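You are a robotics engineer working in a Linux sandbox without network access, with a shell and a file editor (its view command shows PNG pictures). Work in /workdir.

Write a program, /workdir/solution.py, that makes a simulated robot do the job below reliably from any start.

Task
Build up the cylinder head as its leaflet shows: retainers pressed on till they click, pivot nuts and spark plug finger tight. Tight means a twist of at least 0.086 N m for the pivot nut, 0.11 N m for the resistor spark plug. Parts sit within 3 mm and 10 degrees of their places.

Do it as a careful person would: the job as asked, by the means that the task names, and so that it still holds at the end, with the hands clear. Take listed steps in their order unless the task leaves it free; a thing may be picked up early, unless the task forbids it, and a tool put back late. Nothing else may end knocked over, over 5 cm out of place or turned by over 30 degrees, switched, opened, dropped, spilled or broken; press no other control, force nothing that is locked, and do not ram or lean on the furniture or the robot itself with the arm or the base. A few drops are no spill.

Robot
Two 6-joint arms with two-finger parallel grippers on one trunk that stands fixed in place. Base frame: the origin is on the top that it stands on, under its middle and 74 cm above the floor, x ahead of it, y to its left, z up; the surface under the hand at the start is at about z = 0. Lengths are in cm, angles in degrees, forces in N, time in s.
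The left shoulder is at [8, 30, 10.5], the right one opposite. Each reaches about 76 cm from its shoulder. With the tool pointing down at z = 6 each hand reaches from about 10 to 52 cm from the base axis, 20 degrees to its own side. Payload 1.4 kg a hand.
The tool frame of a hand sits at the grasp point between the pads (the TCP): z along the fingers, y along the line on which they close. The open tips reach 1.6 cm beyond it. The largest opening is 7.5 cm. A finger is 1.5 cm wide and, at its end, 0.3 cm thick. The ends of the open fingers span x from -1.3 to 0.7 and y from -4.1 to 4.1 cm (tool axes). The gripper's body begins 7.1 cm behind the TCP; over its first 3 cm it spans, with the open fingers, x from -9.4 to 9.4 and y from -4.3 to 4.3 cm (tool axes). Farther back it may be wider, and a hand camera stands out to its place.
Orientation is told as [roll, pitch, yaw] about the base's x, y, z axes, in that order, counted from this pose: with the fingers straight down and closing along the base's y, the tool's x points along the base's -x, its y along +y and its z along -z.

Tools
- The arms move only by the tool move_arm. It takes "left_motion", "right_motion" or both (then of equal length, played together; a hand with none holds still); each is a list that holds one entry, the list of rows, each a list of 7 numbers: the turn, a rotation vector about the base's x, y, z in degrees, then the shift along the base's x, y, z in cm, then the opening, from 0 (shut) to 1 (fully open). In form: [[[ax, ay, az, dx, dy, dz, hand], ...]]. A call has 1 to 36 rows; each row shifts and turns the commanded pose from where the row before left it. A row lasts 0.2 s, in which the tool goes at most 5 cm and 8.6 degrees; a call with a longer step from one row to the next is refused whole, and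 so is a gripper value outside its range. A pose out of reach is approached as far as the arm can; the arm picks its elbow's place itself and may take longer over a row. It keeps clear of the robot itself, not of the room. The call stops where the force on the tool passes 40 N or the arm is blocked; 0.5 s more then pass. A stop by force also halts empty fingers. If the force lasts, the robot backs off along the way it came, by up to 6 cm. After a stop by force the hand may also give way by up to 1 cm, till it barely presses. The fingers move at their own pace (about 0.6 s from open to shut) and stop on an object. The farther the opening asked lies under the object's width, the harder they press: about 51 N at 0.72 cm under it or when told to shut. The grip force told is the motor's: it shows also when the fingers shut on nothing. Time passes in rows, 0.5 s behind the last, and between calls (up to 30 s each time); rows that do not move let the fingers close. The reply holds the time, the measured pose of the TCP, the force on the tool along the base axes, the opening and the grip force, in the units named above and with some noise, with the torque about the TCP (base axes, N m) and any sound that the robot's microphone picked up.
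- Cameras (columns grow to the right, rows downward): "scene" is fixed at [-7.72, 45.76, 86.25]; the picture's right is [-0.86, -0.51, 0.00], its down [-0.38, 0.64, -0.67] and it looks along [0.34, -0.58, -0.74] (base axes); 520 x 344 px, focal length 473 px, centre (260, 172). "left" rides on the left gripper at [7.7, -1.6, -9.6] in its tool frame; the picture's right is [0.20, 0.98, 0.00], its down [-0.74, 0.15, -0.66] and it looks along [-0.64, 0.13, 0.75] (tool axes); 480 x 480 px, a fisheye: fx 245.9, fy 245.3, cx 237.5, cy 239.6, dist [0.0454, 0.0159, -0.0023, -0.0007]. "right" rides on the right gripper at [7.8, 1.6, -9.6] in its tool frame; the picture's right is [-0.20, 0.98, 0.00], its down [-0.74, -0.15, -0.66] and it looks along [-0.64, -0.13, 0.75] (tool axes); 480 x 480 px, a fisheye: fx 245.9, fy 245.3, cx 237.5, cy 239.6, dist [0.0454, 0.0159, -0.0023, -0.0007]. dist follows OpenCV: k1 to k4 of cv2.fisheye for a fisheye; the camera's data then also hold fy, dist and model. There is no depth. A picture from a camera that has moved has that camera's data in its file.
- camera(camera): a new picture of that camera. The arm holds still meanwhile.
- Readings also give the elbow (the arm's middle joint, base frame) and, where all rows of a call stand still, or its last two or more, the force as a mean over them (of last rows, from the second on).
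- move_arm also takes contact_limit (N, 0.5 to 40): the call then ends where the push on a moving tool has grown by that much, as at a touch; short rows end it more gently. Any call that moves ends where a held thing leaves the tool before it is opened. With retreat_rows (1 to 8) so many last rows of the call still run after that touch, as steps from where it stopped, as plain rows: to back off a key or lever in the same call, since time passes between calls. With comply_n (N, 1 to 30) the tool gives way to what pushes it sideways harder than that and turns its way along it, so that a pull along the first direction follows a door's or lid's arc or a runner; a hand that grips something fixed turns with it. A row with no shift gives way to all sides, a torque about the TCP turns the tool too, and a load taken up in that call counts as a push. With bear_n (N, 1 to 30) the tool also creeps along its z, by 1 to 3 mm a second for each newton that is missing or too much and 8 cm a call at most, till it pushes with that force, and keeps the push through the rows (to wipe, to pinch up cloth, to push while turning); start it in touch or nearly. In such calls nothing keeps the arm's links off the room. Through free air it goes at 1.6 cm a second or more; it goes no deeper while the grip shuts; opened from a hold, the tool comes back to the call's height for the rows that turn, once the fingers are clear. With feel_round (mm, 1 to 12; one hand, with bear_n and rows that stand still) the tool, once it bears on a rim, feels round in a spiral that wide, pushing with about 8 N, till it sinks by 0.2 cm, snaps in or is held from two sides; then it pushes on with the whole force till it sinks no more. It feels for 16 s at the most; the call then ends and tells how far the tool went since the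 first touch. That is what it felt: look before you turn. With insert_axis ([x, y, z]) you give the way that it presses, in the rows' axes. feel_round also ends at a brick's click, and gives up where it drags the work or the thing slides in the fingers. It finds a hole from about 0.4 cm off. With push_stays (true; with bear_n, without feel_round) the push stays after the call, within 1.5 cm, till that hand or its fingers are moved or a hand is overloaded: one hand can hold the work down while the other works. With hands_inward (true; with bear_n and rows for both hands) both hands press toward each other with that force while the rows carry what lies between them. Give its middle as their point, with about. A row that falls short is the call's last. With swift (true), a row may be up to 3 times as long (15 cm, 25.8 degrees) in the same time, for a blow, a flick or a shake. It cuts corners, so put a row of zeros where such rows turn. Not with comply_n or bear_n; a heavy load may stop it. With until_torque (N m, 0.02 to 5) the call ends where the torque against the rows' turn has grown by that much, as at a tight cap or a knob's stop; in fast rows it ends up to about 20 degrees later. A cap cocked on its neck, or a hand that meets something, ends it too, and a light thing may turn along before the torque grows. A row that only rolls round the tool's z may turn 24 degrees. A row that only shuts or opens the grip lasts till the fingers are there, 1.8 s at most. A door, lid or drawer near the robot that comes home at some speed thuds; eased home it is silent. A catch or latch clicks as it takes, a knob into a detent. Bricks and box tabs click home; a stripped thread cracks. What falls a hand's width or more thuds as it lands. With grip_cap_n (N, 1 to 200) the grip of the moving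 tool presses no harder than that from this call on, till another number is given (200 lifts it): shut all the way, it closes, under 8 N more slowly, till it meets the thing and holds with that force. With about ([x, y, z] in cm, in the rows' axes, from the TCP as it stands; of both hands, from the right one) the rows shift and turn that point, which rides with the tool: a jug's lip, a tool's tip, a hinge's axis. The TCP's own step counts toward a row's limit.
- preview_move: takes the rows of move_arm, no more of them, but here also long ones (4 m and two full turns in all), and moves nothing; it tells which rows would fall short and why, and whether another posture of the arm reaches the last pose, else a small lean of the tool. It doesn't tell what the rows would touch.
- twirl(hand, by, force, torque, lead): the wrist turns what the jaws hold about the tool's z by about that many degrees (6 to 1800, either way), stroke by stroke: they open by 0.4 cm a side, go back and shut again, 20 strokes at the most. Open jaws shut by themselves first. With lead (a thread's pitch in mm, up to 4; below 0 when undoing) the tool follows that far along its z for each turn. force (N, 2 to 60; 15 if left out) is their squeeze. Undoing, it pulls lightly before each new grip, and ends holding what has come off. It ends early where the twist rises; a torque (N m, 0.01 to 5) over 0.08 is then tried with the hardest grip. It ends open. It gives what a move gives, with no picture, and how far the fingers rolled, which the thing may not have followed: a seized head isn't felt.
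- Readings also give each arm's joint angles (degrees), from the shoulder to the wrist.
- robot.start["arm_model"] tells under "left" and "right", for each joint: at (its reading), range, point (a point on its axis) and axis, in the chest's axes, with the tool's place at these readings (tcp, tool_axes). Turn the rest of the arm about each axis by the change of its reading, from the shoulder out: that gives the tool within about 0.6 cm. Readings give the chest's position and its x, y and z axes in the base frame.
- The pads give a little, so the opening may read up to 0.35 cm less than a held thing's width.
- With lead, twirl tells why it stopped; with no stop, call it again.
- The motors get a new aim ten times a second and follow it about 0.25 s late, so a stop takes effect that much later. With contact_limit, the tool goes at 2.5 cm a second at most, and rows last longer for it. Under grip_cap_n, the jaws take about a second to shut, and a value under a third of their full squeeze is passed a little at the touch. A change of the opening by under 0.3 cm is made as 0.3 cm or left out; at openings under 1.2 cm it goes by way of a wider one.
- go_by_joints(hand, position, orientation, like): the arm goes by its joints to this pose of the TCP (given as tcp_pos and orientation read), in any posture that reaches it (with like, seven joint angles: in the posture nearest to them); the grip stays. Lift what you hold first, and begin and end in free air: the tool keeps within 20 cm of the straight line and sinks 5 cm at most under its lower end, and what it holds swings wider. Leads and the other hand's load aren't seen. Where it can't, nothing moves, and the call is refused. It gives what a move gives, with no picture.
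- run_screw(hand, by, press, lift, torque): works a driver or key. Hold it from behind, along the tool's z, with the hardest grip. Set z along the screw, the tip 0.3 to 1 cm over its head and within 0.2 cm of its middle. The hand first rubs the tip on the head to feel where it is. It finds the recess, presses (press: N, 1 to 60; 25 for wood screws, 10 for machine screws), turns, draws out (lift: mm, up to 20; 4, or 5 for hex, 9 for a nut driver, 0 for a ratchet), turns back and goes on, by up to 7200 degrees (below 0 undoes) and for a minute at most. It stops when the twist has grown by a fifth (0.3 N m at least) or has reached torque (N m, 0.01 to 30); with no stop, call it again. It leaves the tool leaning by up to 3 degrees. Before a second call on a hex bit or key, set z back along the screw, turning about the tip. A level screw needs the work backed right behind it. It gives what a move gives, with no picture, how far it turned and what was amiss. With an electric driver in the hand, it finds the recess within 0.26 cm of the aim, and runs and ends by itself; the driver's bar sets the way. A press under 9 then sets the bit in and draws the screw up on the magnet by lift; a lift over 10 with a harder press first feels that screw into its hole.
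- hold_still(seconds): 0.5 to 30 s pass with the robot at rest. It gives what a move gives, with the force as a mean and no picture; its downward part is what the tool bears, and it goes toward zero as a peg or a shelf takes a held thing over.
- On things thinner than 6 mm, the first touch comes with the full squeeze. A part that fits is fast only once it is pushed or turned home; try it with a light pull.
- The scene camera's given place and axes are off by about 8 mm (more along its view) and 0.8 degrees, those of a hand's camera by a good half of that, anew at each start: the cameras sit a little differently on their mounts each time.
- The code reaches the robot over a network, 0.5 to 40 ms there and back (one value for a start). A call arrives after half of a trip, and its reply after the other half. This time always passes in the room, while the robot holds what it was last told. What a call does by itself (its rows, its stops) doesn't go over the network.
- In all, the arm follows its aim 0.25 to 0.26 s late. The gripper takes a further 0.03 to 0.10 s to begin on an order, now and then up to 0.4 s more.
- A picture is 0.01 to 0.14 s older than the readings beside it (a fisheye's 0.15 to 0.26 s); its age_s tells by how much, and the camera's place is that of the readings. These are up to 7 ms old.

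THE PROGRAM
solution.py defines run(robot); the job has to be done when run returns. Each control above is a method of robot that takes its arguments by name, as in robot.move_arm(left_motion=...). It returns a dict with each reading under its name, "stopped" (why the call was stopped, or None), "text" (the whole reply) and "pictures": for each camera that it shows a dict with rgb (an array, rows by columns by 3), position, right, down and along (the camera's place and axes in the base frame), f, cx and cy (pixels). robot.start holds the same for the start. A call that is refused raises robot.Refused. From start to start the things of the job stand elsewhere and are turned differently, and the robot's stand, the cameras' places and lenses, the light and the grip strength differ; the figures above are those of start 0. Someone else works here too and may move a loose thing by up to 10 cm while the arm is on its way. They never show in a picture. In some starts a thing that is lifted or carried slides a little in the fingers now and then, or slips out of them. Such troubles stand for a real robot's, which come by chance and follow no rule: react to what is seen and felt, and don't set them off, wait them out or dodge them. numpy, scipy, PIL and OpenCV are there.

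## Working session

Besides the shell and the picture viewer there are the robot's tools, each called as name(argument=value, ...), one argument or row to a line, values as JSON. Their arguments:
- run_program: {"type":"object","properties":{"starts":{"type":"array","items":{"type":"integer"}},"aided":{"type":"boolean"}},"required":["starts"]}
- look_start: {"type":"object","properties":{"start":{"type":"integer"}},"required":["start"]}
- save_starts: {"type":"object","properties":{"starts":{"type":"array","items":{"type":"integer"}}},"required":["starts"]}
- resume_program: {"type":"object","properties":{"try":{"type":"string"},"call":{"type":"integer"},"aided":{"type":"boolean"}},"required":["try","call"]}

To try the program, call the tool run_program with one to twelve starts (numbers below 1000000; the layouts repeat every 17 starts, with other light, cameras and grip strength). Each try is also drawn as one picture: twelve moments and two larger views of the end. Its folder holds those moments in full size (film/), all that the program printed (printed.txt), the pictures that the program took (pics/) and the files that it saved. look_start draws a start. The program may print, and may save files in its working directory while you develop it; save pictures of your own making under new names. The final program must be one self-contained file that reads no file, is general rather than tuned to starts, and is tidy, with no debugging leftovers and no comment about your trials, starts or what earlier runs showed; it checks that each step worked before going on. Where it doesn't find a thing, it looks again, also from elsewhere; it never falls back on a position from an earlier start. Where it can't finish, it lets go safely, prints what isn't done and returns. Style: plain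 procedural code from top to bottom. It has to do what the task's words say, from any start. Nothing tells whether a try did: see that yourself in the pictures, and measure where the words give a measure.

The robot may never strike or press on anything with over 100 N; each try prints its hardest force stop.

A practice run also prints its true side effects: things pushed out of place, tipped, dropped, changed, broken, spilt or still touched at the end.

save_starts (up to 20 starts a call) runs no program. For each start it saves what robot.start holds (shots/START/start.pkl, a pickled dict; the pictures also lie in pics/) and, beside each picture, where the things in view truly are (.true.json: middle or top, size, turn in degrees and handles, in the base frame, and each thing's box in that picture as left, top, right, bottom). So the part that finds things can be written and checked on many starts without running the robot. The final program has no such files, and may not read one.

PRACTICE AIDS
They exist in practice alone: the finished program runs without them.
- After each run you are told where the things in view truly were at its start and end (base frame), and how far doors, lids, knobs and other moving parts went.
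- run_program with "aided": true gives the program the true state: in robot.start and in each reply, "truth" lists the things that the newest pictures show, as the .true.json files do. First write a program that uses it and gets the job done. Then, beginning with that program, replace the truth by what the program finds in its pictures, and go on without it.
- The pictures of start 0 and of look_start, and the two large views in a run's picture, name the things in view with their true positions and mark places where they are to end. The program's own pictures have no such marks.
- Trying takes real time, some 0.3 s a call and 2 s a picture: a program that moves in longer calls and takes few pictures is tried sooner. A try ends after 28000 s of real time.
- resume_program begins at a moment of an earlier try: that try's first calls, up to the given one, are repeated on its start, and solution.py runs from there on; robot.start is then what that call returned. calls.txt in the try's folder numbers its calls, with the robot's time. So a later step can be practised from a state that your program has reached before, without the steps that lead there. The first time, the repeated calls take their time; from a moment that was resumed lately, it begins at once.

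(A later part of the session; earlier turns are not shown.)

```bash
cd /workdir && cat src/c_see.py src/d_move.py
```

```text
# ---------------------------------------------------------------- fitting shapes to the hand cameras' pictures

def to_pixels(view, points):
    radius = np.hypot(points[:, 0], points[:, 1]) + 1e-12
    angle = np.arctan2(radius, points[:, 2])
    bent = angle * np.polyval([*view["dist"][::-1], 1], angle ** 2)
    return points[:, :2] * (bent / radius)[:, None] * [view["f"], view["fy"]] + [view["cx"], view["cy"]]


def to_rays(view, pixels):
    flat = (np.asarray(pixels, float) - [view["cx"], view["cy"]]) / [view["f"], view["fy"]]
    angle = bent = norm(flat, axis=1)
    for _ in range(8):
        angle = bent / np.polyval([*view["dist"][::-1], 1], angle ** 2)
    return np.c_[unit(flat) * np.sin(angle)[:, None], np.cos(angle)]


def in_picture(view, pixels):
    return (pixels > 4).all(axis=1) & (pixels < 475).all(axis=1) & (norm(pixels - [view["cx"], view["cy"]], axis=1) < 272)


def crossed(form, eye, points, grow=-0.02, far=1.0):
    """Which of a shape's solids lie on the line of sight to each point."""
    near = form["planes"][:, :3] @ eye + form["planes"][:, 3] - grow
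    fall = near - (points @ form["planes"][:, :3].T + form["planes"][:, 3] - grow)
    cut = near / np.where(abs(fall) < 1e-9, 1e-9, fall)
    enter = np.maximum.reduceat(np.where(fall > 0, cut, np.where(near > 0, np.inf, 0)), form["firsts"], axis=1)
    leave = np.minimum.reduceat(np.where(fall < 0, cut, far), form["firsts"], axis=1)
    return enter < np.minimum(leave, far)


def unhidden(points, screens):
    """Which points (camera's frame) no screen hides. A screen is a shape, its pose and a margin."""
    free = np.ones(len(points), bool)
    for form, pose, margin in screens:
        back = inv(pose)
        free[free] = ~crossed(form, back[:3, 3], carry(back, points[free]), margin).any(axis=1)
    return free


def edge_points(view, form, pose, screens, gap):
    """Points along the edges that a shape shows at a pose in the camera's frame, gap pixels apart."""
    eye, (first, last) = inv(pose)[:3, 3], form["ends"].swapaxes(0, 1)
    facing = np.einsum("ekj,ej->ek", form["normals"], eye - first) > 0
    outline = facing[:, 0] != facing[:, 1]
    looks = np.where(outline, form["looks"][:, 0], np.where(facing[:, 0], form["looks"][:, 1], UNSEEN))
    edges = np.flatnonzero(looks)
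    lengths = norm(to_pixels(view, carry(pose, first[edges])) - to_pixels(view, carry(pose, last[edges])), axis=1) / gap
    marks = np.r_[0, np.cumsum(lengths)]
    along = np.arange(0.5, marks[-1])
    which = np.searchsorted(marks, along) - 1
    edges = edges[which]
    points = first[edges] + ((along - marks[which]) / lengths[which])[:, None] * (last - first)[edges]
    pixels = to_pixels(view, carry(pose, points))
    keep = in_picture(view, pixels) & unhidden(carry(pose, points), [(form, pose, -0.02), *screens])
    edges, points, pixels = edges[keep], points[keep], pixels[keep]
    ways = unit(last - first)[edges]
    normals = unit(to_pixels(view, carry(pose, points + 0.01 * ways)) - pixels)[:, ::-1] * [-1, 1]
    outward = np.where(form["owners"][edges, None] < 0, np.cross(ways, form["normals"][edges, 0]), form["normals"][edges].sum(axis=1))
    normals *= np.sign(((to_pixels(view, carry(pose, points + 0.01 * outward)) - pixels) * normals).sum(axis=1) + 1e-12)[:, None]
    behind = crossed(form, eye, carry(inv(pose), to_rays(view, pixels + 0.8 * normals)), 0, 1e3)
    keep = ~((behind & (form["outlines"] == looks[edges, None])).any(axis=1) & outline[edges] & (looks[edges] != ANY))
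    return dict(points=points[keep], pixels=pixels[keep], normals=normals[keep], looks=looks[edges][keep])


def edge_strength(view, edge, reach):
    """How much the picture resembles each point's edge, every half pixel along its normal."""
    steps = np.arange(-reach - 1, reach + 1.01, 0.5)
    colour = 0
    for side in (-1, 0, 1):
        spots = (edge["pixels"] + side * edge["normals"][:, ::-1] * [1, -1])[:, None] + steps[:, None] * edge["normals"][:, None]
        colour = colour + cv2.remap(view["image"], spots.astype(np.float32), None, cv2.INTER_LINEAR, borderMode=cv2.BORDER_REPLICATE) / 3
    rise, level = colour[:, 3:-1] - colour[:, 1:-3], (colour[:, 4:] + colour[:, :-4]) / 2 + 15
    lighter = rise.mean(axis=2) / level.mean(axis=2)
    bluer = rise[..., 2] / level[..., 2] - rise[..., 0] / level[..., 0]
    looks = edge["looks"][:, None]
    return steps[2:-2], np.select([looks == DARK, looks == GREY, looks == BRASS],
                                  [lighter.clip(0), 2 * (-bluer).clip(0), np.hypot(2 * bluer.clip(0), 0.5 * lighter)],
                                  np.hypot(lighter, 2 * bluer))


def edge_peaks(steps, strength):
    before, middle, after = strength[:, :-2], strength[:, 1:-1], strength[:, 2:]
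    peak = (middle > before) & (middle >= after) & (middle > 0.035)
    places = steps[1:-1] + 0.25 * (before - after) / np.where(peak, before - 2 * middle + after, -1)
    weights = np.where(peak, middle ** 2 / (middle ** 2 + 0.01), 0)
    best = np.argsort(-weights, axis=1)[:, :6]
    return np.take_along_axis(places, best, axis=1), np.take_along_axis(weights, best, axis=1)


def nearest_peak(places, weights, expected, blur):
    share = weights * np.exp(-0.5 * ((places - expected[:, None]) / blur) ** 2)
    total = share.sum(axis=1)
    return (share * places).sum(axis=1) / (total + 1e-9), total / (total + 0.15)


def edge_slopes(view, pose, edge):
    """How the points move along their normals as the shape shifts and turns in its own frame."""
    seen = carry(pose, edge["points"])
    slopes = np.stack([((to_pixels(view, seen + 1e-3 * pose[:3, k]) - edge["pixels"]) * edge["normals"]).sum(axis=1)
                       for k in range(3)], axis=1) * 1e3
    return np.c_[slopes, np.radians(np.cross(edge["points"], slopes))]


def fit(view, form, pose, trust, screens=(), blurs=(4, 2, 1, 0.6), prior=None, gap=2.0):
    """Draws a shape (posed in the camera's frame) onto the picture's edges; trust weighs the prior pose.

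    Gives the pose, the share of its edges that were found, and the weight of what the picture tells.
    """
    prior = pose if prior is None else prior
    for blur in blurs:
        edge = edge_points(view, form, pose, screens, gap)
        if len(edge["pixels"]) < 8:
            return pose, 0.0, np.zeros((6, 6))
        peaks = edge_peaks(*edge_strength(view, edge, np.ceil(3 * blur + 1)))
        slopes, home, step = edge_slopes(view, pose, edge), to_step(inv(pose) @ prior), np.zeros(6)
        for _ in range(10):
            places, weights = nearest_peak(*peaks, slopes @ step, blur)
            weighted = slopes.T * weights / (4 * blur ** 2)
            step = np.linalg.solve(weighted @ slopes + trust, weighted @ places + trust @ home)
        pose = pose @ from_step(step)
    return pose, nearest_peak(*peaks, slopes @ step, 0.6)[1].mean(), weighted @ slopes


def best_shifts(view, form, pose, screens, reach, count=1):
    """The poses to which sliding the shape across the picture, by up to reach pixels, fits it best."""
    edge = edge_points(view, form, pose, screens, 3)
    if len(edge["pixels"]) < 8:
        return [pose]
    steps, strength = edge_strength(view, edge, int(reach * 1.5))
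    strength = cv2.GaussianBlur((strength ** 2 / (strength ** 2 + 0.01)).astype(np.float32), (9, 1), 3)
    grid = np.arange(-reach, reach + 1, 1.5)
    shifts = np.stack(np.meshgrid(grid, grid), axis=-1).reshape(-1, 2)
    index = ((shifts @ edge["normals"].T - steps[0]) * 2).round().astype(int).clip(0, len(steps) - 1)
    scores, middle, poses = strength[np.arange(len(strength)), index].mean(axis=1), edge["pixels"].mean(axis=0), []
    for _ in range(count):
        shift = shifts[scores.argmax()]
        scores[norm(shifts - shift, axis=1) < 6] = 0
        poses.append(from_step(np.r_[0, 0, 0, np.degrees(np.cross(*to_rays(view, [middle, middle + shift])))]) @ pose)
    return poses


def within(*spreads):
    """The trust in a pose that may be off by so much along and about its own axes."""
    return np.diag(np.array(spreads, float) ** -2.0)


def view_of(hand, picture):
    return dict(picture, hand=hand, image=picture["rgb"].astype(np.float32), joints=joints_now(hand), width=width_now(hand))


def look(hand):
    return view_of(hand, JOB["robot"].camera(camera=hand)["pictures"][hand])


def camera_of(view, state=None):
    return true_pose(view["hand"], view["joints"], state) @ ARM[view["hand"]]["mount"]


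def find_mount(views):
    """Where the camera sits on its gripper, from pictures of the open fingers."""
    hand, found = views[0]["hand"], []
    lever = np.eye(6)
    lever[:3, 3:] = np.radians(np.cross(np.eye(3), MOUNT[hand][:3, 3]).T)
    trust = lever.T @ within(0.4, 0.4, 0.4, 0.3, 0.3, 0.3) @ lever
    for view in views:
        pose = fit(view, hand_shape(round(view["width"], 1)), inv(MOUNT[hand]), trust, blurs=(10, 7, 4, 2, 1, 0.6))[0]
        found.append(to_step(inv(MOUNT[hand]) @ inv(pose)))
    ARM[hand]["mount"] = MOUNT[hand] @ from_step(np.median(found, axis=0))


def place_of(thing):
    """A thing's pose in the room, or in the hand that holds it."""
    for hand in HANDS:
        if ARM[hand]["held"] is thing:
            return tool_now(hand) @ thing["in_hand"]
    return head_pose() @ thing["on_head"] if "on_head" in thing else thing["pose"]


def screens_in(view, skip=None):
    """All that may hide something in a view."""
    back = inv(camera_of(view))
    screens = [(hand_shape(round(width_now(hand), 1)), back @ tool_now(hand), 0.15 if hand == view["hand"] else 0.5) for hand in HANDS]
    return screens + [(thing["shape"], back @ place_of(thing), 0.1) for thing in THINGS if thing is not skip]


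def see_head(view, reach=0, learn=True):
    """The head's pose as this view tells it, or None. It also serves to calibrate the arm."""
    camera, form, screens = camera_of(view), SHAPES["head"], screens_in(view, JOB["head"])
    guess = inv(camera) @ head_pose()
    trust = within(2, 2, 2, 4, 4, 4) if reach else within(0.7, 0.7, 0.7, 1, 1, 1)
    fits = [fit(view, form, start, trust, screens, (5, 3, 2, 1, 0.6) if reach else (3, 2, 1, 0.6), gap=3)
            for start in (best_shifts(view, form, guess, screens, reach, 3) if reach else [guess])]
    pose, score, told = max(fits, key=lambda result: result[1])
    view["head_score"] = score
    if score < 0.56:
        return None
    if learn:
        weight = inv(inv(told + 1e-6 * np.eye(6)) + inv(within(0.08, 0.08, 0.08, 0.25, 0.25, 0.2)))
        calibrate(lambda state: to_step(inv(pose) @ inv(camera_of(view, state)) @ head_pose(state)), weight)
    return camera_of(view) @ pose


# ---------------------------------------------------------------- moving

FRICTION = np.array([0.35, 0.55, 0.6, 0.45, 0.45, 0.38])
FULL_OPENING = 7.5
CAMERA_BOX = shape([(carry(at(7.8, 0, -9.65) @ ry(-41), block(-1.9, 1.9, -3.5, 3.5, -3.4, 0.3)), UNSEEN, UNSEEN),
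                    (block(0, 7, -2.5, 2.5, -13, -9.5), UNSEEN, UNSEEN)])


def take_command(hand):
    """Makes the commanded pose a known one: where the tool is."""
    reply, arm = JOB["reply"], ARM[hand]
    arm.update(command=read_pose(hand, joints_now(hand)), lag=np.zeros(6))
    try:
        JOB["reply"] = JOB["robot"].go_by_joints(hand=hand, position=reply[hand + "_tcp_pos"],
                                                 orientation=reply[hand + "_orientation"], like=reply[hand + "_joint angles"])
    except JOB["robot"].Refused:
        pass


def send(hand, commands, grips, **options):
    """Plays commanded poses as rows. False if the call was stopped."""
    arm, rows = ARM[hand], []
    for before, after, grip in zip([arm["command"], *commands], commands, grips):
        rows.append([*to_step(after @ inv(before))[3:], *(after - before)[:3, 3], grip])
    for first in range(0, len(rows), 36):
        part = np.array(rows[first:first + 36], float)
        reply = JOB["reply"] = JOB["robot"].move_arm(**{hand + "_motion": [part.tolist()]}, **options)
        arm.update(command=commands[first + len(part) - 1], grip=part[-1, 6])
        if "now the measured" in reply["text"]:
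            arm.update(command=read_pose(hand, joints_now(hand)), lag=np.zeros(6))
            return False
        if reply["stopped"] or "out of reach" in reply["text"]:
            take_command(hand)
            return False
    return True


def commands_for(hand, path):
    """Commanded poses that lead the joints along a path in spite of their friction."""
    arm, commands = ARM[hand], []
    before = joints_now(hand)
    lag = ((read_joints(hand, arm["command"]) - before) / FRICTION).clip(-1, 1)
    last = arm["command"]
    for joints in path:
        lag = (lag + (joints - before) / 0.2).clip(-1, 1)
        command, before = read_pose(hand, joints + FRICTION * lag), joints
        step = to_step(inv(last) @ command)
        commands += list(between(last, command, int(max(norm(step[:3]) / 4.8, norm(step[3:]) / 8.4)) + 1))
        last = command
    return commands


def follow(hand, path, grip=None, **options):
    commands = commands_for(hand, path)
    return send(hand, commands + commands[-1:], [ARM[hand]["grip"] if grip is None else grip] * (len(commands) + 1), **options)


def line_to(hand, pose, step=1.0, start=None):
    """The joints along a straight line to a pose."""
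    start = tool_now(hand) if start is None else start
    way = to_step(inv(start) @ pose)
    return joints_for(hand, between(start, pose, int(max(norm(way[:3]) / step, norm(way[3:]) / 6)) + 1))


def slide(hand, pose, step=1.0, **options):
    path = line_to(hand, pose, step)
    return leeway(hand, path).min() > 0 and follow(hand, path, **options)


def set_grip(hand, width, rows=1, **options):
    send(hand, [ARM[hand]["command"]] * (rows + 1), [np.clip(width / FULL_OPENING, 0, 1)] * (rows + 1), **options)


def sweep(hand, start, end):
    """The joints along the straight way between two postures, a row apart."""
    poses = read_pose(hand, np.linspace(start, end, 9))
    steps = np.array([to_step(step) for step in inv(poses[:-1]) @ poses[1:]])
    count = 8 * max(norm(steps[:, :3], axis=1).max() / 3.5, norm(steps[:, 3:], axis=1).max() / 7.5)
    return np.linspace(start, end, int(count) + 2)[1:]


def arm_balls(hand, joints):
    """Centres of balls of 4 cm radius that cover an arm's links down to the wrist."""
    arm = ARM[hand]
    slopes = np.radians(np.cumsum(joints[..., 1:4], axis=-1))
    links = np.stack([np.sin(slopes), np.cos(slopes)], axis=-1) * arm["links"][:, None]
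    shares = np.array([np.clip(t - np.arange(3), 0, 1) for t in np.r_[np.arange(0, 2.01, 0.125), 2.5, 3]])
    flat = arm["shoulder"] + shares @ links
    return carry(at(*arm["base"]) @ rz(joints[..., 0]), np.insert(flat, 1, 0, axis=-1))


def room_dots(hand, skip=(), alone=False):
    """Points on all that this hand has to keep clear of, the other arm included unless alone."""
    other = HANDS[hand == "left"]
    dots = [carry(place_of(thing), thing["shape"]["dots"]) for thing in THINGS
            if thing is not ARM[hand]["held"] and not any(thing is skipped for skipped in skip)]
    dots += [ring(radius, z, *ARM[side]["base"], 30) for side in HANDS for radius, z in ((6.5, 0.5), (6, 4), (6, 8), (6, 12))]
    dots += [ring(6, z, corners=30) for z in (0.5, 2, 3.5)] + [ring(3.2, z, corners=16) for z in np.arange(5, 50, 1.5)]
    if not alone:
        dots += [ball + ring(5, z, corners=8) for ball in arm_balls(other, joints_now(other)) for z in (-3, 3)]
        dots += [carry(tool_now(other), form["dots"][::4]) for form in (hand_shape(round(width_now(other), 1)), CAMERA_BOX)]
    return np.concatenate(dots)


def depth_outside(form, points):
    return np.maximum.reduceat(points @ form["planes"][:, :3].T + form["planes"][:, 3], form["firsts"], axis=1).min(initial=9)


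def clearance(hand, path, dots, width, load=None, enough=-np.inf):
    """The least gap, along a path, between the room and the arm with its load (a shape and its pose in the tool)."""
    gripper, least = hand_shape(round(width, 1)), 9.0
    forms = [(gripper, np.eye(4)), (CAMERA_BOX, np.eye(4))] + ([load] if load else [])
    tools, tree = true_pose(hand, path), cKDTree(dots)
    least = min(least, tree.query(arm_balls(hand, path)[:, 7:].reshape(-1, 3))[0].min() - 4.5)
    for form, offset in forms:
        low, high = form["corners"].min(axis=0) - 3, form["corners"].max(axis=0) + 3
        for tool in tools @ offset:
            if least < enough:
                return least
            near = carry(inv(tool), dots)
            least = min(least, depth_outside(form, near[((near > low) & (near < high)).all(axis=1)]))
    return least


def height_over_table(hand, path, width, load=None):
    corners = [hand_shape(round(width, 1))["corners"], CAMERA_BOX["corners"]] + ([carry(load[1], load[0]["corners"])] if load else [])
    return carry(true_pose(hand, path), np.concatenate(corners))[..., 2].min()


def load_of(hand):
    thing = ARM[hand]["held"]
    return (thing["shape"], thing["in_hand"]) if thing else None


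def travel(hand, pose, width=None):
    """Takes the tool to a pose through free air. False if there is no way."""
    start, end, dots, load = joints_now(hand), joints_for(hand, pose), room_dots(hand), load_of(hand)
    if leeway(hand, end) < 0.5:
        return False
    opening = max(width_now(hand), width or 0)

    def room(path, enough=-np.inf):
        return min(clearance(hand, path, dots, opening, load, enough), height_over_table(hand, path, opening, load))

    def free(first, last):
        path = np.linspace(first, last, 2 * len(sweep(hand, first, last)) + 1)
        return room(path, need) > need

    need = min(1.5, room(np.array([start, end])) - 0.25)
    stops = [[]]
    if not free(start, end):
        random = np.random.default_rng(0)
        lifted = [joints_for(hand, at(z=rise) @ tool) for tool in (tool_now(hand), pose) for rise in (3, 6, 10)]
        vias = start + (end - start) * random.uniform(-0.1, 1.1, (150, 1))
        vias += random.normal([0, -12, -8, -8, 0, 0], [14, 14, 14, 14, 8, 10], vias.shape)
        vias = [via for via in (*lifted, *vias) if leeway(hand, via) > 2]
        vias.sort(key=lambda via: norm(via - start) + norm(end - via))
        onward, back, stops = [], [], []
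        for via in vias:
            if room(via[None], need) < need:
                continue
            reached, leads = free(start, via), free(via, end)
            if reached and leads:
                stops = [[via]]
            elif reached:
                stops = [[via, other] for other in back[:3] if free(via, other)]
                onward.append(via)
            elif leads:
                stops = [[other, via] for other in onward[:3] if free(other, via)]
                back.append(via)
            if stops:
                break
    if not stops:
        return False
    postures = [start, *stops[0], end]
    path = np.concatenate([sweep(hand, first, last) for first, last in zip(postures, postures[1:])])
    return follow(hand, path, None if width is None else width / FULL_OPENING)


def settle(hand, pose, point=(0, 0, 0), tolerance=0.08, tries=5):
    """Brings a point that rides with the tool to where it is at this pose. The joints stick, so each try backs off first."""
    aim = goal = joints_for(hand, pose)
    rising = joints_for(hand, at(z=0.5) @ pose) - goal
    back = np.array([1.0, *np.clip(3 * rising[1:4], -3, 3), 1.6, 1.6])
    for attempt in range(tries):
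        miss = (carry(pose, [point]) - carry(tool_now(hand), [point]))[0]
        if norm(miss * [1, 1, 0.4]) < tolerance:
            break
        follow(hand, [aim + back * share for share in (0.5, 1, 1, 0.75, 0.5, 0.25, 0)])
        aim = aim + (goal - joints_now(hand)) * (0.8 if attempt == 0 else 0.5)
    return (carry(pose, [point]) - carry(tool_now(hand), [point]))[0]
```

```bash
cd /workdir && cat src/e_survey.py src/f_handle.py src/g_plan.py
```

```text
# ---------------------------------------------------------------- looking round

def viewpoints(hand, target, nearest, farthest, count=1500, seed=0):
    """Joints of postures from which the hand's camera has a point in free sight below the fingers."""
    random = np.random.default_rng(seed)
    turns = downward(random.uniform(-180, 180, count), random.uniform(-30, 40, count)) @ rx(random.uniform(-30, 30, count))
    rays = (turns @ ry(random.uniform(-27, -3, count)) @ rx(random.uniform(-18, 18, count)))[:, :3, 2]
    eyes = target - rays * random.uniform(nearest, farthest, (count, 1))
    joints = joints_for(hand, at(*eyes.T) @ turns @ at(*-MOUNT[hand][:3, 3]))
    return joints[leeway(hand, joints) > 4]


def begin(robot):
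    """Sets up the arms, with nothing known yet of their errors or of the head's place."""
    spreads = np.r_[np.tile([2.5] * 6 + [1.2] * 3 + [0.8] * 3 + [0.2] * 3 + [0.4] * 3, 2), 30, 30, 10]
    JOB.update(robot=robot, reply=robot.start, state=np.zeros(39), known=within(*spreads))
    THINGS.clear()
    for hand in HANDS:
        learn_arm(hand, robot.start)
        find_mount([view_of(hand, robot.start["pictures"][hand])])
    for hand in HANDS:
        take_command(hand)


def park(hand):
    side = 1 if hand == "left" else -1
    if ARM[hand].get("parked") is not None and norm(joints_now(hand) - ARM[hand]["parked"]) < 5:
        return
    for bearing in (25, 45, 5, 70):
        if travel(hand, at(*ARM[hand]["base"]) @ rz(side * bearing) @ at(24, 0, 22) @ downward(0, 25)):
            break
    ARM[hand]["parked"] = joints_now(hand)


def calibrate_arm(hand, count=9):
    """Looks at the head from postures that differ as much as they can."""
    dots = room_dots(hand)
    postures = viewpoints(hand, carry(head_pose(), [[-2, 0, DECK]])[0], 15, 30, 4000)
    postures = postures[true_pose(hand, postures)[:, 2, 3] > 12]
    chosen, apart = [], norm(postures - joints_now(hand), axis=1)
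    while len(chosen) < count and apart.max() > 0:
        posture = postures[apart.argmax()]
        apart[apart.argmax()] = 0
        if clearance(hand, posture[None], dots, FULL_OPENING) > 2.9:
            chosen.append(posture)
            apart = np.minimum(apart, norm(postures - posture, axis=1))
    views = []
    while chosen:
        posture = chosen.pop(np.argmin(norm(chosen - joints_now(hand), axis=1)))
        if travel(hand, true_pose(hand, posture), FULL_OPENING):
            views.append(look(hand))
            see_head(views[-1], 45 if len(views) < 4 else 15)
    return views


# ---------------------------------------------------------------- handling

def trust_in(axes, *spreads):
    """The trust in a pose whose spreads are told along other axes; axes is the pose seen from those."""
    turn = np.kron(np.eye(2), axes[:3, :3])
    return turn.T @ within(*spreads) @ turn


def see_on_table(view, thing, reach=0):
    """Corrects the pose of a thing that rests on the table. Gives the share of its edges that were found."""
    camera, form, screens = camera_of(view), thing["shape"], screens_in(view, thing)
    guess = inv(camera) @ thing["pose"]
    trust = trust_in(thing["pose"], 2, 2, 0.1, 0.5, 0.5, 15 if thing["kind"] in ("guide", "rocker", "nut", "plug") else 0.1)
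    fits = [fit(view, form, start, trust, screens, (3, 2, 1, 0.6), guess, 1.5)
            for start in (best_shifts(view, form, guess, screens, reach, 2) if reach else [guess])]
    pose, score, _ = max(fits, key=lambda result: result[1])
    thing["pose"] = camera @ pose
    view.setdefault("fits", []).append((thing["kind"], pose, score))
    return score


def see_in_hand(view, spreads=(0.2, 0.05, 0.1, 1, 3, 1), blurs=(3, 2, 1, 0.6)):
    """Corrects the held thing's pose in the hand. Gives the share of its edges that were found."""
    arm = ARM[view["hand"]]
    thing = arm["held"]
    pose, score, _ = fit(view, thing["shape"], inv(arm["mount"]) @ thing["in_hand"], trust_in(thing["in_hand"], *spreads),
                         screens_in(view, thing), blurs, gap=1.5)
    thing["in_hand"] = arm["mount"] @ pose
    view.setdefault("fits", []).append((thing["kind"], pose, score))
    return score




# ---------------------------------------------------------------- choosing hand, grasp and way

ROUND = np.arange(0, 360, 15)
PARTS = {
    "guide": dict(width=6.62, gap=0.44, force=35, pads=(1.9, 0, 1.0), depth=0.9, yaws=(0, 180), leans=range(-10, 36, 5),
                  rests=[at(-1)]),
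    "rocker": dict(width=1.94, gap=0.6, force=35, pads=(0.2, 0, 1.1), depth=0.9, yaws=(0, 180), leans=range(-10, 36, 5),
                   rests=[at()]),
    "spring": dict(width=2.1, gap=0.55, force=20, pads=(0, 0, 2.1), depth=0.9, yaws=ROUND, leans=range(-10, 36, 5),
                   rests=[at()]),
    "retainer": dict(width=2.2, gap=0.55, force=35, pads=(0, 0, 0.7), depth=1.15, yaws=ROUND, leans=range(-10, 26, 5),
                     rests=[at()]),
    "rod": dict(width=0.6, gap=0.7, force=35, pads=(0, 0, 10.6), depth=0.9, yaws=ROUND, leans=range(-10, 41, 5),
                rests=[]),
    "nut": dict(width=1.73, gap=0.6, force=35, pads=(0, 0, 1.75), depth=1.15, yaws=ROUND[::2],
                leans=[*range(-10, 36, 5), 55, 65, 80, 90, 100, -80, -90, -100, -120], rests=[at(-1.2, 0, 0.75) @ ry(90)]),
    "plug": dict(width=2.17, gap=0.6, force=40, pads=(0, 0, 2.5), depth=1.0, yaws=ROUND[::2],
                 leans=[*range(-10, 36, 5), 55, 65, 80, 90, 100, -80, -90, -100, -120], rests=[at(-3, 0, 0.97) @ ry(90)]),
}
HOVER = 3.0


def opening_for(kind):
    return min(PARTS[kind]["width"] + 2 * PARTS[kind]["gap"], FULL_OPENING)


def grasps_of(kind):
    """Poses of the tool in a part's frame."""
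    part = PARTS[kind]
    yaws, leans = np.meshgrid(part["yaws"], part["leans"])
    return at(*part["pads"]) @ downward(yaws.ravel(), leans.ravel()) @ at(z=-part["depth"])


def strain(hand, tools, rises):
    """What it costs to work at these poses of the tool and so high above them; infinite where out of reach."""
    room = np.min([leeway(hand, joints_for(hand, at(z=rise) @ tools)) for rise in rises], axis=0)
    lean = np.degrees(np.arccos(-tools[..., 2, 2].clip(-1, 1)))
    return np.where(room > 2.5, 4 / np.maximum(room, 2.5) + (lean / 40) ** 2, np.inf)


def free_spots(thing, count=14):
    """Open places on the table, spread out before the robot."""
    spots = np.array([(x, y, 1.0) for x in range(14, 44, 2) for y in range(-44, 45, 2)])
    others = [carry(place_of(other), other["shape"]["dots"]) for other in THINGS if other is not thing]
    gaps = cKDTree(np.concatenate(others + [ring(10, 1, *ARM[hand]["base"]) for hand in HANDS])[:, :2]).query(spots[:, :2])[0]
    reach = np.min([norm(spots[:, :2] - ARM[hand]["base"], axis=1) for hand in HANDS], axis=0)
    merit, chosen = np.where((gaps > 5) & (reach > 17), np.minimum(gaps, 11) - 0.15 * abs(reach - 28), -np.inf), []
    while len(chosen) < count and merit.max() > -np.inf:
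        chosen.append(spots[merit.argmax()])
        merit[norm(spots - chosen[-1], axis=1) < 7] = -np.inf
    return np.array(chosen).reshape(-1, 3)


def choose_move(thing, goals, entry, lift=HOVER):
    """The first of the fewest and easiest moves that bring a part to one of its goals.

    A goal is entered from entry above it. Gives the hand, the grasp and where to set the part down on
    the way (or the goal's number), or None.
    """
    kind, opening = thing["kind"], opening_for(thing["kind"])
    grasps, spots = grasps_of(kind), free_spots(thing)
    stages = [(thing["pose"][None], (0, lift)), (np.array(goals), (0, entry, entry + 1.5))]
    stages += [((at(*spots[:, :2].T)[:, None] @ rz(ROUND[::2]) @ rest).reshape(-1, 4, 4), (0, HOVER)) for rest in PARTS[kind]["rests"]]
    poses, rises = np.concatenate([stage[0] for stage in stages]), [stage[1] for stage in stages for _ in stage[0]]
    outline, costs = np.r_[hand_shape(round(opening, 1))["corners"], CAMERA_BOX["corners"]], []
    for stage, heights in stages:
        usable = (carry(stage[0] @ grasps, outline)[..., 2].min(axis=1) > 0.02) & (abs((stage[0] @ grasps)[:, 2, 1]) < 0.15)
        cost = np.full((len(stage), 2, len(grasps)), np.inf)
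        for number, hand in enumerate(HANDS):
            cost[:, number, usable] = strain(hand, stage[:, None] @ grasps[usable], heights)
        costs.append(cost.reshape(len(stage), -1))
    costs, checked, is_goal = np.concatenate(costs), set(), np.isin(np.arange(len(poses)), 1 + np.arange(len(goals)))
    dots = {hand: room_dots(hand, [thing], alone=True) for hand in HANDS}
    while True:
        ahead, steps = np.where(is_goal, 0, np.inf), []
        for _ in range(3):
            arrive = costs + ahead[:, None]
            leave = costs + arrive.min(axis=0) + 4
            steps.append((leave.argmin(axis=1), arrive.argmin(axis=0)))
            ahead = np.where(is_goal, 0, leave.min(axis=1))
        if ahead[0] == np.inf:
            return None
        node, route = 0, []
        for grasp_from, node_with in steps[::-1]:
            if not is_goal[node]:
                route += [(node, grasp_from[node]), (node_with[grasp_from[node]], grasp_from[node])]
                node = route[-1][0]
        unchecked = [entry for entry in route if entry not in checked]
        if not unchecked:
            node, number = route[1]
            return HANDS[number // len(grasps)], grasps[number % len(grasps)], node - 1 if is_goal[node] else poses[node]
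        for node, number in unchecked:
            hand, tool = HANDS[number // len(grasps)], poses[node] @ grasps[number % len(grasps)]
            path = joints_for(hand, at(z=np.linspace(0, max(rises[node]), 4)) @ tool)
            gap = clearance(hand, path, dots[hand], opening, enough=0.1)
            costs[node, number] += np.inf if gap < 0.1 else 0.4 * max(1 / gap - 1.2, 0)
            checked.add((node, number))
```

```bash
cd /workdir && cat dv.py; cat solution.py; cat show.py zoom.py
```

```text
"""development harness"""
import sys,pickle,time,copy,os
sys.path.insert(0,'/workdir')
import numpy as np, core
from core import *
np.set_printoptions(precision=2,suppress=True,linewidth=170)
NAMES={'push rod guide':'guide','valve spring':'spring','push rod':'rod','rocker arm':'rocker','spring retainer':'retainer','pivot nut':'nut','resistor spark plug':'plug','cylinder head leaflet':'leaflet'}
LOG=dict(views=[],calls=0,truth=None,verbose=False)
class Spy:
    def __init__(s,robot): s.robot=robot; s.start=robot.start; s.Refused=robot.Refused; LOG['truth']=robot.start.get('truth')
    def __getattr__(s,n):
        def f(**k):
            r=getattr(s.robot,n)(**k); LOG['calls']+=1
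            if r.get('truth'): LOG['truth']=r['truth']
            if n!='camera':
                odd=[l for l in r['text'].split('\n') if not l.startswith(('left_','right_','chest','time_s','left joints','right joints','stops so'))]
                if odd: print('   !',LOG['calls'],n,odd)
            return r
        return f
_view_of=core.view_of
def view_of2(hand,picture):
    v=_view_of(hand,picture); v['tag']=LOG.get('tag',''); v['call']=LOG['calls']; v['truth']=LOG['truth']; v['state']=JOB['state'].copy(); v['mount']=ARM[hand].get('mount'); LOG['views'].append(v); return v
core.view_of=view_of2
def tag(t): LOG['tag']=t
def save():
    pickle.dump(dict(pics=[dict({k:x for k,x in v.items() if k!='image'},cam=v['hand']) for v in LOG['views']],arm={h:{k:x for k,x in ARM[h].items() if k!='held'} for h in ARM},state=JOB.get('state')),open('data.pkl','wb'))
def true_part(t):
    k=NAMES[t['name']]; x,y,z=t['centre']; yaw=t['yaw']
    if k=='guide': return at(x,y)@rz(yaw+90)@at(-1)
    if k=='rocker': return at(x,y)@rz(yaw+90)@at(.2)
    if k=='nut': return at(x,y,.75)@rz(yaw-90)@ry(90)@at(z=-1.15)
    if k=='plug': return at(x,y,.97)@rz(yaw-90)@ry(90)@at(z=-3.65)
    if k=='rod': return at(x,y,.4)
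    if k=='leaflet': return at(x,y)@rz(yaw+90)
    return at(x,y)
LEAF=shape([(np.array([[x,y,z] for y in(-21,21) for x,z in ((-9.6,0),(0,26.5),(9.6,0))]),UNSEEN,UNSEEN)])
LEAF['dots']=np.array([[-9.6+9.6*t,y,26.5*t] for t in np.linspace(0,1,20) for y in np.linspace(-21,21,29)])
STAND=shape([(block(-1.6,1.6,-8.5,4.5,0,3),UNSEEN,UNSEEN)])
def aided_begin(robot):
    r=Spy(robot); begin(r); T=robot.start['truth']
    rods=np.mean([t['centre'] for t in T if t['name']=='push rod'],axis=0)
    JOB['state'][36:38]=rods[:2]-[4.1,-17.9]
    JOB['head']=dict(kind='head',shape=SHAPES['head'],on_head=np.eye(4)); THINGS.append(JOB['head'])
    THINGS.append(dict(kind='stand',shape=STAND,pose=at(*rods[:2])))
    for t in T:
        k=NAMES[t['name']]; THINGS.append(dict(kind=k,shape=LEAF if k=='leaflet' else SHAPES[k],pose=true_part(t)))
def ckpt(name):
    J={k:v for k,v in JOB.items() if k not in('robot','reply')}
    pickle.dump((J,ARM,THINGS,LOG['calls']),open(f'/workdir/ck/{name}.pkl','wb')); print('CKPT',name,'call',LOG['calls'])
def restore(robot,name):
    J,A,T,n=pickle.load(open(f'/workdir/ck/{name}.pkl','rb')); JOB.update(J,robot=Spy(robot),reply=robot.start); ARM.update(A); THINGS[:]=T; LOG['calls']=n
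    for t in THINGS:
        if t['kind'] in SHAPES: t['shape']=SHAPES[t['kind']]
def start_no(): return os.getcwd().split('start')[-1]
def truth(kind,near=None):
    T=[t for t in LOG['truth'] if NAMES.get(t['name'])==kind]
    if near is not None and T: T=[min(T,key=lambda t:norm(np.array(t['centre'])-near))]
    return [(t['centre'],t['yaw'],t['tilt'],t['foot_top_z']) for t in T]
def status(h,txt=''):
    r=JOB['reply']; print(f'  [{LOG["calls"]}]',txt,'on head',(inv(head_pose())@tool_now(h))[:3,3],'F',r[h+'_force'],'M',r[h+'_wrist_torque'],'w',r[h+'_grip_width'],r[h+'_grasp_force'],r['stopped'] or '')
def regauge():
    rods=[t['pose'][:3,3] for t in THINGS if t['kind']=='rod']; c=np.mean(rods,0)[:2]-[4.1,-17.9]
    G=head_pose()@at(*-c); JOB['gauge']=G
    for t in THINGS:
        if 'pose' in t: t['pose']=G@t['pose']
def get(kind,i=0): return [t for t in THINGS if t['kind']==kind][i]
def brief(T): return np.r_[to_step(T)]
def xpick(h,thing,g,opening,force=30,hover=3.5):
    tag('pick '+thing['kind'])
    assert travel(h,at(z=hover)@thing['pose']@g,opening),'no way'
    s=see_on_table(look(h),thing,25); print('  seen',s)
    slide(h,at(z=2)@thing['pose']@g); s=see_on_table(look(h),thing,6); print('  seen',s,'settle',settle(h,at(z=2)@thing['pose']@g,tolerance=.12))
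    slide(h,thing['pose']@g,.5); s=see_on_table(look(h),thing,4); print('  seen',s,'off',brief(inv(thing['pose']@g)@tool_now(h)))
    set_grip(h,0,4,grip_cap_n=force); status(h,'closed')
    I=inv(tool_now(h))@thing['pose']; e=inv(g)
    thing['in_hand']=at(*((I-e)[:3,3]*[1,0,1]))@e; ARM[h]['held']=thing
    slide(h,at(z=3)@tool_now(h)); I=thing['in_hand']; s=see_in_hand(look(h)); print('  in hand',s,brief(thing['in_hand']@inv(I))[3:],(thing['in_hand']-I)[:3,3])
def xalign(h,goal,lift,tol=.05):
    thing=ARM[h]['held']; tag('align')
    assert travel(h,head_pose()@at(z=lift+1)@goal@inv(thing['in_hand'])),'no way'
    for k in range(3):
        v=look(h); H=see_head(v,6 if k==0 else 0); I=thing['in_hand']; s=see_in_hand(v); 
        print('  head',v['head_score'],'hand',s,(thing['in_hand']-I)[:3,3],'part on head',brief(inv(goal)@inv(H)@place_of(thing)))
        if k==2: break
        print('  settle',settle(h,H@at(z=lift)@goal@inv(thing['in_hand']),thing['in_hand'][:3,3],tol))
    return H

def offline(start):
    """set up the state from a saved start, with a perfect calibration"""
    d=pickle.load(open(f'/workdir/shots/{start}/start.pkl','rb')); import json
    T=json.load(open(f'/workdir/shots/{start}/pics/000_scene.true.json'))['things']
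    JOB.update(reply=d,state=np.zeros(39)); THINGS.clear()
    for h in HANDS: learn_arm(h,d); ARM[h]['mount']=MOUNT[h]
    rods=np.mean([t['centre'] for t in T if t['name']=='push rod'],axis=0)
    JOB['state'][36:38]=rods[:2]-[4.1,-17.9]
    JOB['head']=dict(kind='head',shape=SHAPES['head'],on_head=np.eye(4)); THINGS.append(JOB['head'])
    THINGS.append(dict(kind='stand',shape=STAND,pose=at(*rods[:2])))
    for t in T:
        k=NAMES[t['name']]; THINGS.append(dict(kind=k,shape=LEAF if k=='leaflet' else SHAPES[k],pose=true_part(t)))
def descr(h,g,where,thing):
    T=thing['pose']@g; z=T[:3,2]
    return f"{h} lean@pick {np.degrees(np.arccos(-z[2])):.0f} lean in part {np.degrees(np.arccos(-g[2,2])):.0f} -> "+(f'goal{where}' if np.ndim(where)==0 else str(where[:3,3].round()))
SEATS={'guide':[at(z=DECK)],'spring':[at(VALVE_X,y,DECK) for y in SIDES],'retainer':[at(VALVE_X,y,11.0) for y in SIDES],'rod':[at(ROD_X,y,1) for y in SIDES],'rocker':[at(0,y,11.82) for y in SIDES],'nut':[at(0,y,12.6) for y in SIDES],'plug':[at(PLUG_X,0,DECK-1.19)]}
ENTRY=dict(guide=5.9,spring=4.3,retainer=1.7,rod=9.5,rocker=2.4,nut=1.8,plug=1.6)
def goals_of(kind,i): return [head_pose()@SEATS[kind][i]@rz(a) for a in ([0] if kind in('guide','rocker') else ROUND)]
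def xput(h,pose):
    thing=ARM[h]['held']; tag('put')
    assert travel(h,at(z=3)@pose@inv(thing['in_hand'])),'no way'
    slide(h,at(z=-.3)@pose@inv(thing['in_hand']),.5); status(h,'down'); print('   z',place_of(thing)[2,3]-pose[2,3])
    thing['pose']=at(*(place_of(thing)-pose)[:2,3])@pose; ARM[h]['held']=None
    set_grip(h,opening_for(thing['kind']),2); slide(h,at(z=3.5)@tool_now(h)); print('  seen',see_on_table(look(h),thing,6))
def fetch(thing,i):
    kind=thing['kind']; goals=goals_of(kind,i)
    for n in range(4):
        h,g,where=choose_move(thing,goals,ENTRY[kind],4.5 if kind=='rod' else HOVER); print(descr(h,g,where,thing))
        park(HANDS[h=='left'])
        xpick(h,thing,g,opening_for(kind),PARTS[kind]['force'])
        if np.ndim(where)==0: return h,inv(head_pose())@goals[where]
        xput(h,where)
def xrelease(h,goal,rise,w=None):
    thing=ARM[h]['held']; set_grip(h,w or opening_for(thing['kind']),2); ARM[h]['held']=None; thing['on_head']=goal
    slide(h,at(z=rise)@tool_now(h)); tag('released'); look(h); print('truth',truth(thing['kind']))
def xstart(robot):
    aided_begin(robot)
    for h in HANDS: park(h)
    for h in HANDS:
        V=calibrate_arm(h,6); print(h,np.array([v['head_score'] for v in V])); park(h)
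    regauge()
def load_run(run):
    D=pickle.load(open(f'/workdir/runs/{run}/data.pkl','rb')); ARM.update(D['arm']); JOB['state']=D['state']
    for h in ARM: ARM[h]['held']=None
    for p in D['pics']: p['image']=p['rgb'].astype(np.float32)
    return D['pics']
def where(h,goal,pic=True,reach=0):
    thing=ARM[h]['held']
    if pic:
        v=look(h); H=see_head(v,reach,False); s=see_in_hand(v)
        if H is not None: JOB['H']=H; v['fits'].append(('head',inv(camera_of(v))@H,v['head_score']))
    e=inv(JOB['H'])@place_of(thing); r=JOB['reply']
    print(f'  [{LOG["calls"]}] part',(e-goal)[:3,3],'z',e[2,3].round(2),'tilt',e[:2,2]*57.3,'F',r[h+'_force'],'w',r[h+'_grip_width'],(round(v['head_score'],2),round(s,2)) if pic else '')
    return e
def wiggle(h,r0,r1,turns=3):
    c=ARM[h]['command']; t=np.linspace(0,1,33); a=2*np.pi*turns*t; r=r0+(r1-r0)*t
    C=list(at(r*np.cos(a),r*np.sin(a),0)@c)+[c,c]
    return send(h,C,[ARM[h]['grip']]*len(C))
def xdown(h,goal,z,step=.3):
    thing=ARM[h]['held']; return slide(h,JOB['H']@at(z=z-goal[2,3])@goal@inv(thing['in_hand']),step)
def xseek(h,goal,zc,press=.8):
    xdown(h,goal,zc-press); e=where(h,goal)
    for k in range(5):
        if e[2,3]<zc-.25: return True
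        wiggle(h,.3,.7+.1*k); e=where(h,goal)
        if e[2,3]>zc-.25: xdown(h,goal,zc+.3); xdown(h,goal,zc-press); e=where(h,goal)
    return e[2,3]<zc-.25
def xover(h,goal,z):
    JOB['H']=xalign(h,goal,z-goal[2,3],.07)
import sys; sys.path.insert(0,'/workdir')
from dv import *
def run(robot):
    xstart(robot); n=start_no()
    try:
        h,goal=fetch(get('guide'),0); xover(h,goal,14.3); xdown(h,goal,12.9); where(h,goal)
        print(xseek(h,goal,12.35)); xdown(h,goal,8.0,.5); where(h,goal); xrelease(h,goal,7,7.4); ckpt(n+'_guide')
        for i in (0,1):
            h,goal=fetch(get('spring',i),i); xover(h,goal,12.7); xdown(h,goal,9.6,.5); where(h,goal)
            print(xseek(h,goal,9.1)); xdown(h,goal,8.0,.5); where(h,goal); xrelease(h,goal,4); ckpt(n+f'_spring{i}')
        h,goal=fetch(get('retainer',0),0); xover(h,goal,12.7); ckpt(n+'_ret_over')
        print(xseek(h,goal,12.3))
        for z in (11,10,9,8,7): xdown(h,goal,z,.5); where(h,goal); print(truth('retainer'),truth('spring'))
    finally: save()
import sys,pickle,numpy as np
from core import *
from zoom import crop,tile
import cv2
def overlay(v,r=None,size=400,c=None):
    S=[]
    for k,pose,sc in v.get('fits',[]):
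        scr=[(hand_shape(round(v['width'],1)),inv(v['mount']),.15)]
        S.append(edge_points(v,SHAPES[k],pose,scr,3)['pixels'])
    U=np.concatenate(S) if S else np.zeros((0,2))
    if c is None: c=U.mean(0) if len(U) else np.array([237,215])
    r=r or (max(30,np.ptp(U,axis=0).max()*.8) if len(U) else 120)
    im=crop(v['rgb'],*c,r,size,False,f"{v.get('i','')} {v['tag']} {[round(float(f[2]),2) for f in v.get('fits',[])]} {v.get('head_score',0):.2f}"); k=size/2/r
    for u in U: cv2.circle(im,(int(16*(size/2-k*(u[0]-c[0]))),int(16*(size/2-k*(u[1]-c[1])))),12,(0,255,0),-1,cv2.LINE_AA,4)
    return im
if __name__=='__main__':
    P=pickle.load(open('runs/'+sys.argv[1]+'/data.pkl','rb'))['pics']
    for i,p in enumerate(P): p['i']=i
    ids=eval(sys.argv[2].replace('N',str(len(P)))); r=float(sys.argv[4]) if len(sys.argv)>4 else None; cols=int(sys.argv[3])
    tile([overlay(P[i],r,min(1500//cols,600),np.array([240,240]) if r and r>200 else None) for i in ids],cols)
import sys,pickle,numpy as np,cv2
from PIL import Image,ImageDraw
def crop(rgb,cx,cy,r,S=800,grid=True,tag=''):
    # picture is shown rotated by 180; labels give the original pixel coordinates
    k=S/(2*r); M=np.array([[-k,0,S/2+k*cx],[0,-k,S/2+k*cy]])
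    im=Image.fromarray(cv2.warpAffine(rgb,M,(S,S),flags=cv2.INTER_CUBIC)); D=ImageDraw.Draw(im)
    if grid:
        st=10 if r<70 else 20
        for u in range(int((cx-r)//st*st),int(cx+r),st):
            x=M[0,0]*u+M[0,2]; D.line([(x,0),(x,8)],fill=(0,255,255)); D.text((x-8,8),str(u),fill=(0,255,255))
        for v in range(int((cy-r)//st*st),int(cy+r),st):
            y=M[1,1]*v+M[1,2]; D.line([(0,y),(8,y)],fill=(0,255,255)); D.text((10,y-5),str(v),fill=(0,255,255))
    D.text((40,S-14),tag,fill=(255,255,0))
    return np.array(im)
def tile(ims,cols,out='v/a.png'):
    while len(ims)%cols: ims.append(np.zeros_like(ims[0]))
    Image.fromarray(np.vstack([np.hstack(ims[i:i+cols]) for i in range(0,len(ims),cols)])).save(out)
```

```bash
cd /workdir && cat runs/015_start2/printed.txt | cut -c1-200; ls runs; ls ck
```

```text
left [0.75 0.76 0.72 0.68 0.69 0.74]
right [0.78 0.73 0.63 0.68 0.68 0.78]
left lean@pick 20 lean in part 20 -> goal0
  seen 0.797748915952836
  seen 0.800337685058556 settle [ 0.02 -0.04  0.05]
  seen 0.7652172621304051 off [ 0.09  0.13 -0.05  0.    0.07  0.29]
  [39] closed on head [-17.26  -5.16   1.68] F [0.5, 0.1, 3.7] M [-0.02, 0.08, -0.02] w 6.58 31.0 
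  in hand 0.7895406715141933 [ 0.49 -0.24 -0.33] [ 0.03  0.01 -0.09]
  head 0.7664475756088721 hand 0.7852333984689012 [-0.02 -0.01  0.07] part on head [-0.03 -0.09  7.06 -0.16 -0.31 -0.03]
  settle [-0.02 -0.04  0.09]
  head 0.76933698906161 hand 0.7886126128249488 [ 0.01  0.   -0.01] part on head [ 0.13  0.2   5.7   0.03 -0.09  0.2 ]
  settle [ 0.02 -0.06  0.06]
  head 0.7641482626631143 hand 0.7900905689468359 [ 0. -0. -0.] part on head [-0.02  0.06  5.85 -0.08  0.36  0.12]
  [54] part [-0.16  0.    3.99] z 12.41 tilt [ 0.71 -0.7 ] F [1.3, -1.5, 0.2] w 6.58 (np.float64(0.71), np.float64(0.76))
  [56] part [-0.17 -0.01  3.98] z 12.4 tilt [-0.37  0.03] F [1.1, -1.7, 5.0] w 6.58 (np.float64(0.71), np.float64(0.79))
  [58] part [0.04 0.04 2.74] z 11.16 tilt [ 0.33 -0.83] F [1.5, -2.5, 0.0] w 6.58 (np.float64(0.69), np.float64(0.79))
True
  [60] part [ 0.01 -0.01  0.03] z 8.45 tilt [-0.51 -0.06] F [1.7, -1.7, 2.6] w 6.58 (np.float64(0.63), np.float64(0.79))
truth [([38.1, 6.0, 9.3], -90.0, 0, [8.5, 10.2])]
CKPT 2_guide call 63
left lean@pick 15 lean in part 15 -> goal0
  seen 0.588492065896771
  seen 0.6272248517551235 settle [0.07 0.01 0.06]
  seen 0.6426235573599236 off [-0.16  0.14 -0.12 -0.35  0.14  0.1 ]
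  [72] closed on head [ 4.44 26.25  2.76] F [-0.1, -0.1, 1.9] M [0.05, 0.06, -0.02] w 1.99 18.3 
  in hand 0.7619754296553445 [ 0.59 -0.29 -0.15] [-0.3   0.11  0.1 ]
  head 0.7005493419818007 hand 0.5629753259696034 [ 0.3  -0.02  0.03] part on head [-0.26  0.06  5.26 -0.16 -2.4   0.07]
  settle [-0.01 -0.    0.  ]
  head 0.690965959367098 hand 0.5083628286974334 [ 0.05 -0.02 -0.03] part on head [-0.03 -0.01  4.25  0.13 -0.43  0.18]
  settle [0.03 0.01 0.03]
  head 0.688058285847652 hand 0.4856288803250887 [-0.   -0.01 -0.02] part on head [-0.02 -0.01  4.25  0.02 -1.42  0.23]
  [83] part [-0.04 -0.05  1.25] z 9.67 tilt [ 1.53 -0.14] F [1.2, -2.5, 1.2] w 1.99 (np.float64(0.71), np.float64(0.51))
  [85] part [ 0.28  0.13 -0.29] z 8.13 tilt [ 1.8  -0.78] F [1.3, -1.5, 0.6] w 1.99 (np.float64(0.72), np.float64(0.75))
True
  [87] part [ 0.27  0.11 -0.3 ] z 8.12 tilt [ 0.31 -0.62] F [1.6, 0.0, 1.8] w 1.99 (np.float64(0.73), np.float64(0.66))
truth [([34.4, 3.9, 10.0], -130.0, 0, [8.5, 11.5]), ([47.4, 3.1, 1.5], -11.0, 0, [0.0, 3.0])]
CKPT 2_spring0 call 90
left lean@pick 15 lean in part 15 -> goal5
  seen 0.6747435422707211
  seen 0.7478376454647764 settle [ 0.07 -0.04  0.22]
  seen 0.6576550022884613 off [ 0.23 -0.14  0.15  0.76  0.41 -0.07]
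  [98] closed on head [10.29 -2.98  2.46] F [1.2, -0.6, 0.2] M [0.02, -0.01, -0.03] w 2.02 18.0 
  in hand 0.6309862460870651 [ 0.32  0.58 -0.08] [-0.03  0.04 -0.01]
  head 0.7732630971095846 hand 0.4339678884942633 [-0.03  0.02 -0.01] part on head [ 0.1  -0.01  5.46  0.82  0.5  -0.53]
  settle [ 0.03  0.01 -0.06]
  head 0.7720965788039384 hand 0.45800209577960893 [ 0.02  0.   -0.02] part on head [0.19 0.01 4.26 1.13 0.19 0.3 ]
  settle [-0.02  0.04  0.09]
  head 0.7856024711016021 hand 0.45543541318959735 [ 0.04 -0.   -0.01] part on head [-0.08  0.    4.17  1.62  0.2  -0.32]
  [110] part [-0.06  0.11  1.06] z 9.48 tilt [0.9  0.01] F [2.3, -1.0, 0.1] w 2.02 (np.float64(0.75), np.float64(0.51))
  [112] part [-0.06  0.09  0.54] z 8.96 tilt [-0.73 -0.14] F [1.1, -1.6, 4.6] w 2.02 (np.float64(0.74), np.float64(0.56))
  [114] part [0.29 0.07 0.03] z 8.45 tilt [-2.44 -0.78] F [2.8, -1.4, 0.9] w 2.02 (np.float64(0.72), np.float64(0.55))
True
  [116] part [ 0.31  0.06 -0.09] z 8.33 tilt [-0.54  0.17] F [-1.4, 1.3, -1.1] w 2.02 (np.float64(0.73), np.float64(0.44))
truth [([34.4, 3.9, 10.0], -130.0, 0, [8.5, 11.5]), ([34.5, 8.1, 10.0], 66.0, 0, [8.5, 11.5])]
CKPT 2_spring1 call 119
left lean@pick 15 lean in part 15 -> goal0
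  seen 0.7916387186010785
  seen 0.8131650181207518 settle [-0.    0.01 -0.07]
  seen 0.7433530367835567 off [ 0.09  0.19 -0.24  0.15  0.27  0.1 ]
  [127] closed on head [-2.18 15.18  1.64] F [0.3, 1.2, 3.8] M [-0.01, 0.03, 0.0] w 1.94 29.3 
  in hand 0.7937619515732529 [ 0.13 -0.88 -0.04] [-0.1   0.06 -0.01]
  head 0.8026507160633894 hand 0.8085174547487028 [-0.02 -0.03  0.02] part on head [-0.02 -0.08  2.76  0.35  0.34 -0.12]
  settle [ 0.03 -0.03 -0.1 ]
  head 0.7912055140408581 hand 0.7896104774457464 [-0.05 -0.    0.04] part on head [ 0.06  0.05  1.71  1.12  1.68 -0.  ]
  settle [-0.01 -0.04  0.09]
  head 0.7935153011993388 hand 0.7840288188251414 [-0.04 -0.    0.05] part on head [ 0.06  0.02  1.58  0.05  0.04 -0.11]
CKPT 2_ret_over call 140
  [142] part [-0.05  0.08  1.01] z 12.01 tilt [-0.53  0.07] F [2.5, -1.6, 4.0] w 1.94 (np.float64(0.8), np.float64(0.79))
True
  [144] part [-0.04  0.09  1.01] z 12.01 tilt [-0.17 -0.03] F [-2.1, 1.5, 5.7] w 1.94 (np.float64(0.79), np.float64(0.76))
[([34.0, 4.1, 12.9], -173.0, 2, [12.4, 13.4]), ([41.1, 18.3, 0.5], 123.0, 0, [0.0, 0.9])] [([34.4, 3.9, 10.0], -130.0, 0, [8.5, 11.5]), ([34.5, 8.1, 10.0], 66.0, 0, [8.5, 11.5])]
  [146] part [-0.05  0.11  1.01] z 12.01 tilt [-1.08  1.  ] F [-1.3, 0.8, 11.6] w 1.94 (np.float64(0.79), np.float64(0.79))
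[([34.0, 4.1, 12.9], -173.0, 4, [12.4, 13.5]), ([41.1, 18.3, 0.5], 123.0, 0, [0.0, 0.9])] [([34.4, 3.9, 10.0], -130.0, 0, [8.5, 11.5]), ([34.5, 8.1, 10.0], 66.0, 0, [8.5, 11.5])]
  [148] part [-0.03  0.1   0.95] z 11.95 tilt [-6.61  3.27] F [-1.8, 0.6, 15.0] w 1.94 (np.float64(0.77), np.float64(0.73))
[([33.9, 4.1, 12.9], -172.0, 10, [12.1, 13.6]), ([41.1, 18.3, 0.5], 123.0, 0, [0.0, 0.9])] [([34.4, 3.9, 10.0], -130.0, 0, [8.5, 11.5]), ([34.5, 8.1, 10.0], 66.0, 0, [8.5, 11.5])]
  [150] part [-0.04  0.11  0.95] z 11.95 tilt [-5.2   2.88] F [-2.8, 3.5, 14.1] w 1.94 (np.float64(0.79), np.float64(0.71))
[([33.9, 4.1, 12.9], -172.0, 7, [12.2, 13.5]), ([41.1, 18.3, 0.5], 123.0, 0, [0.0, 0.9])] [([34.4, 3.9, 10.0], -130.0, 0, [8.5, 11.5]), ([34.5, 8.1, 10.0], 66.0, 0, [8.5, 11.5])]
  [152] part [-0.18  0.13  0.57] z 11.57 tilt [-0.59  3.06] F [-2.2, 2.7, 22.8] w 2.04 (np.float64(0.78), np.float64(0.58))
[([33.8, 4.1, 12.4], -152.0, 61, [10.9, 13.9]), ([41.1, 18.3, 0.5], 123.0, 0, [0.0, 0.9])] [([34.4, 3.9, 10.0], -131.0, 0, [8.5, 11.5]), ([34.5, 8.1, 10.0], 66.0, 0, [8.5, 11.5])]
002_start1
003_start0
004_start1
005_start0
005_start6
006_start16
007_start1
008_start1
008_start2
009_start16
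009_start3
010_start0
010_start1
011_start1
012_start1
013_start1
014_start1
014_start2
015_start2
0_cal.pkl
1_cal.pkl
1_guide.pkl
1_guide_over.pkl
2_guide.pkl
2_guide_over.pkl
2_ret_over.pkl
2_spring0.pkl
2_spring1.pkl
```

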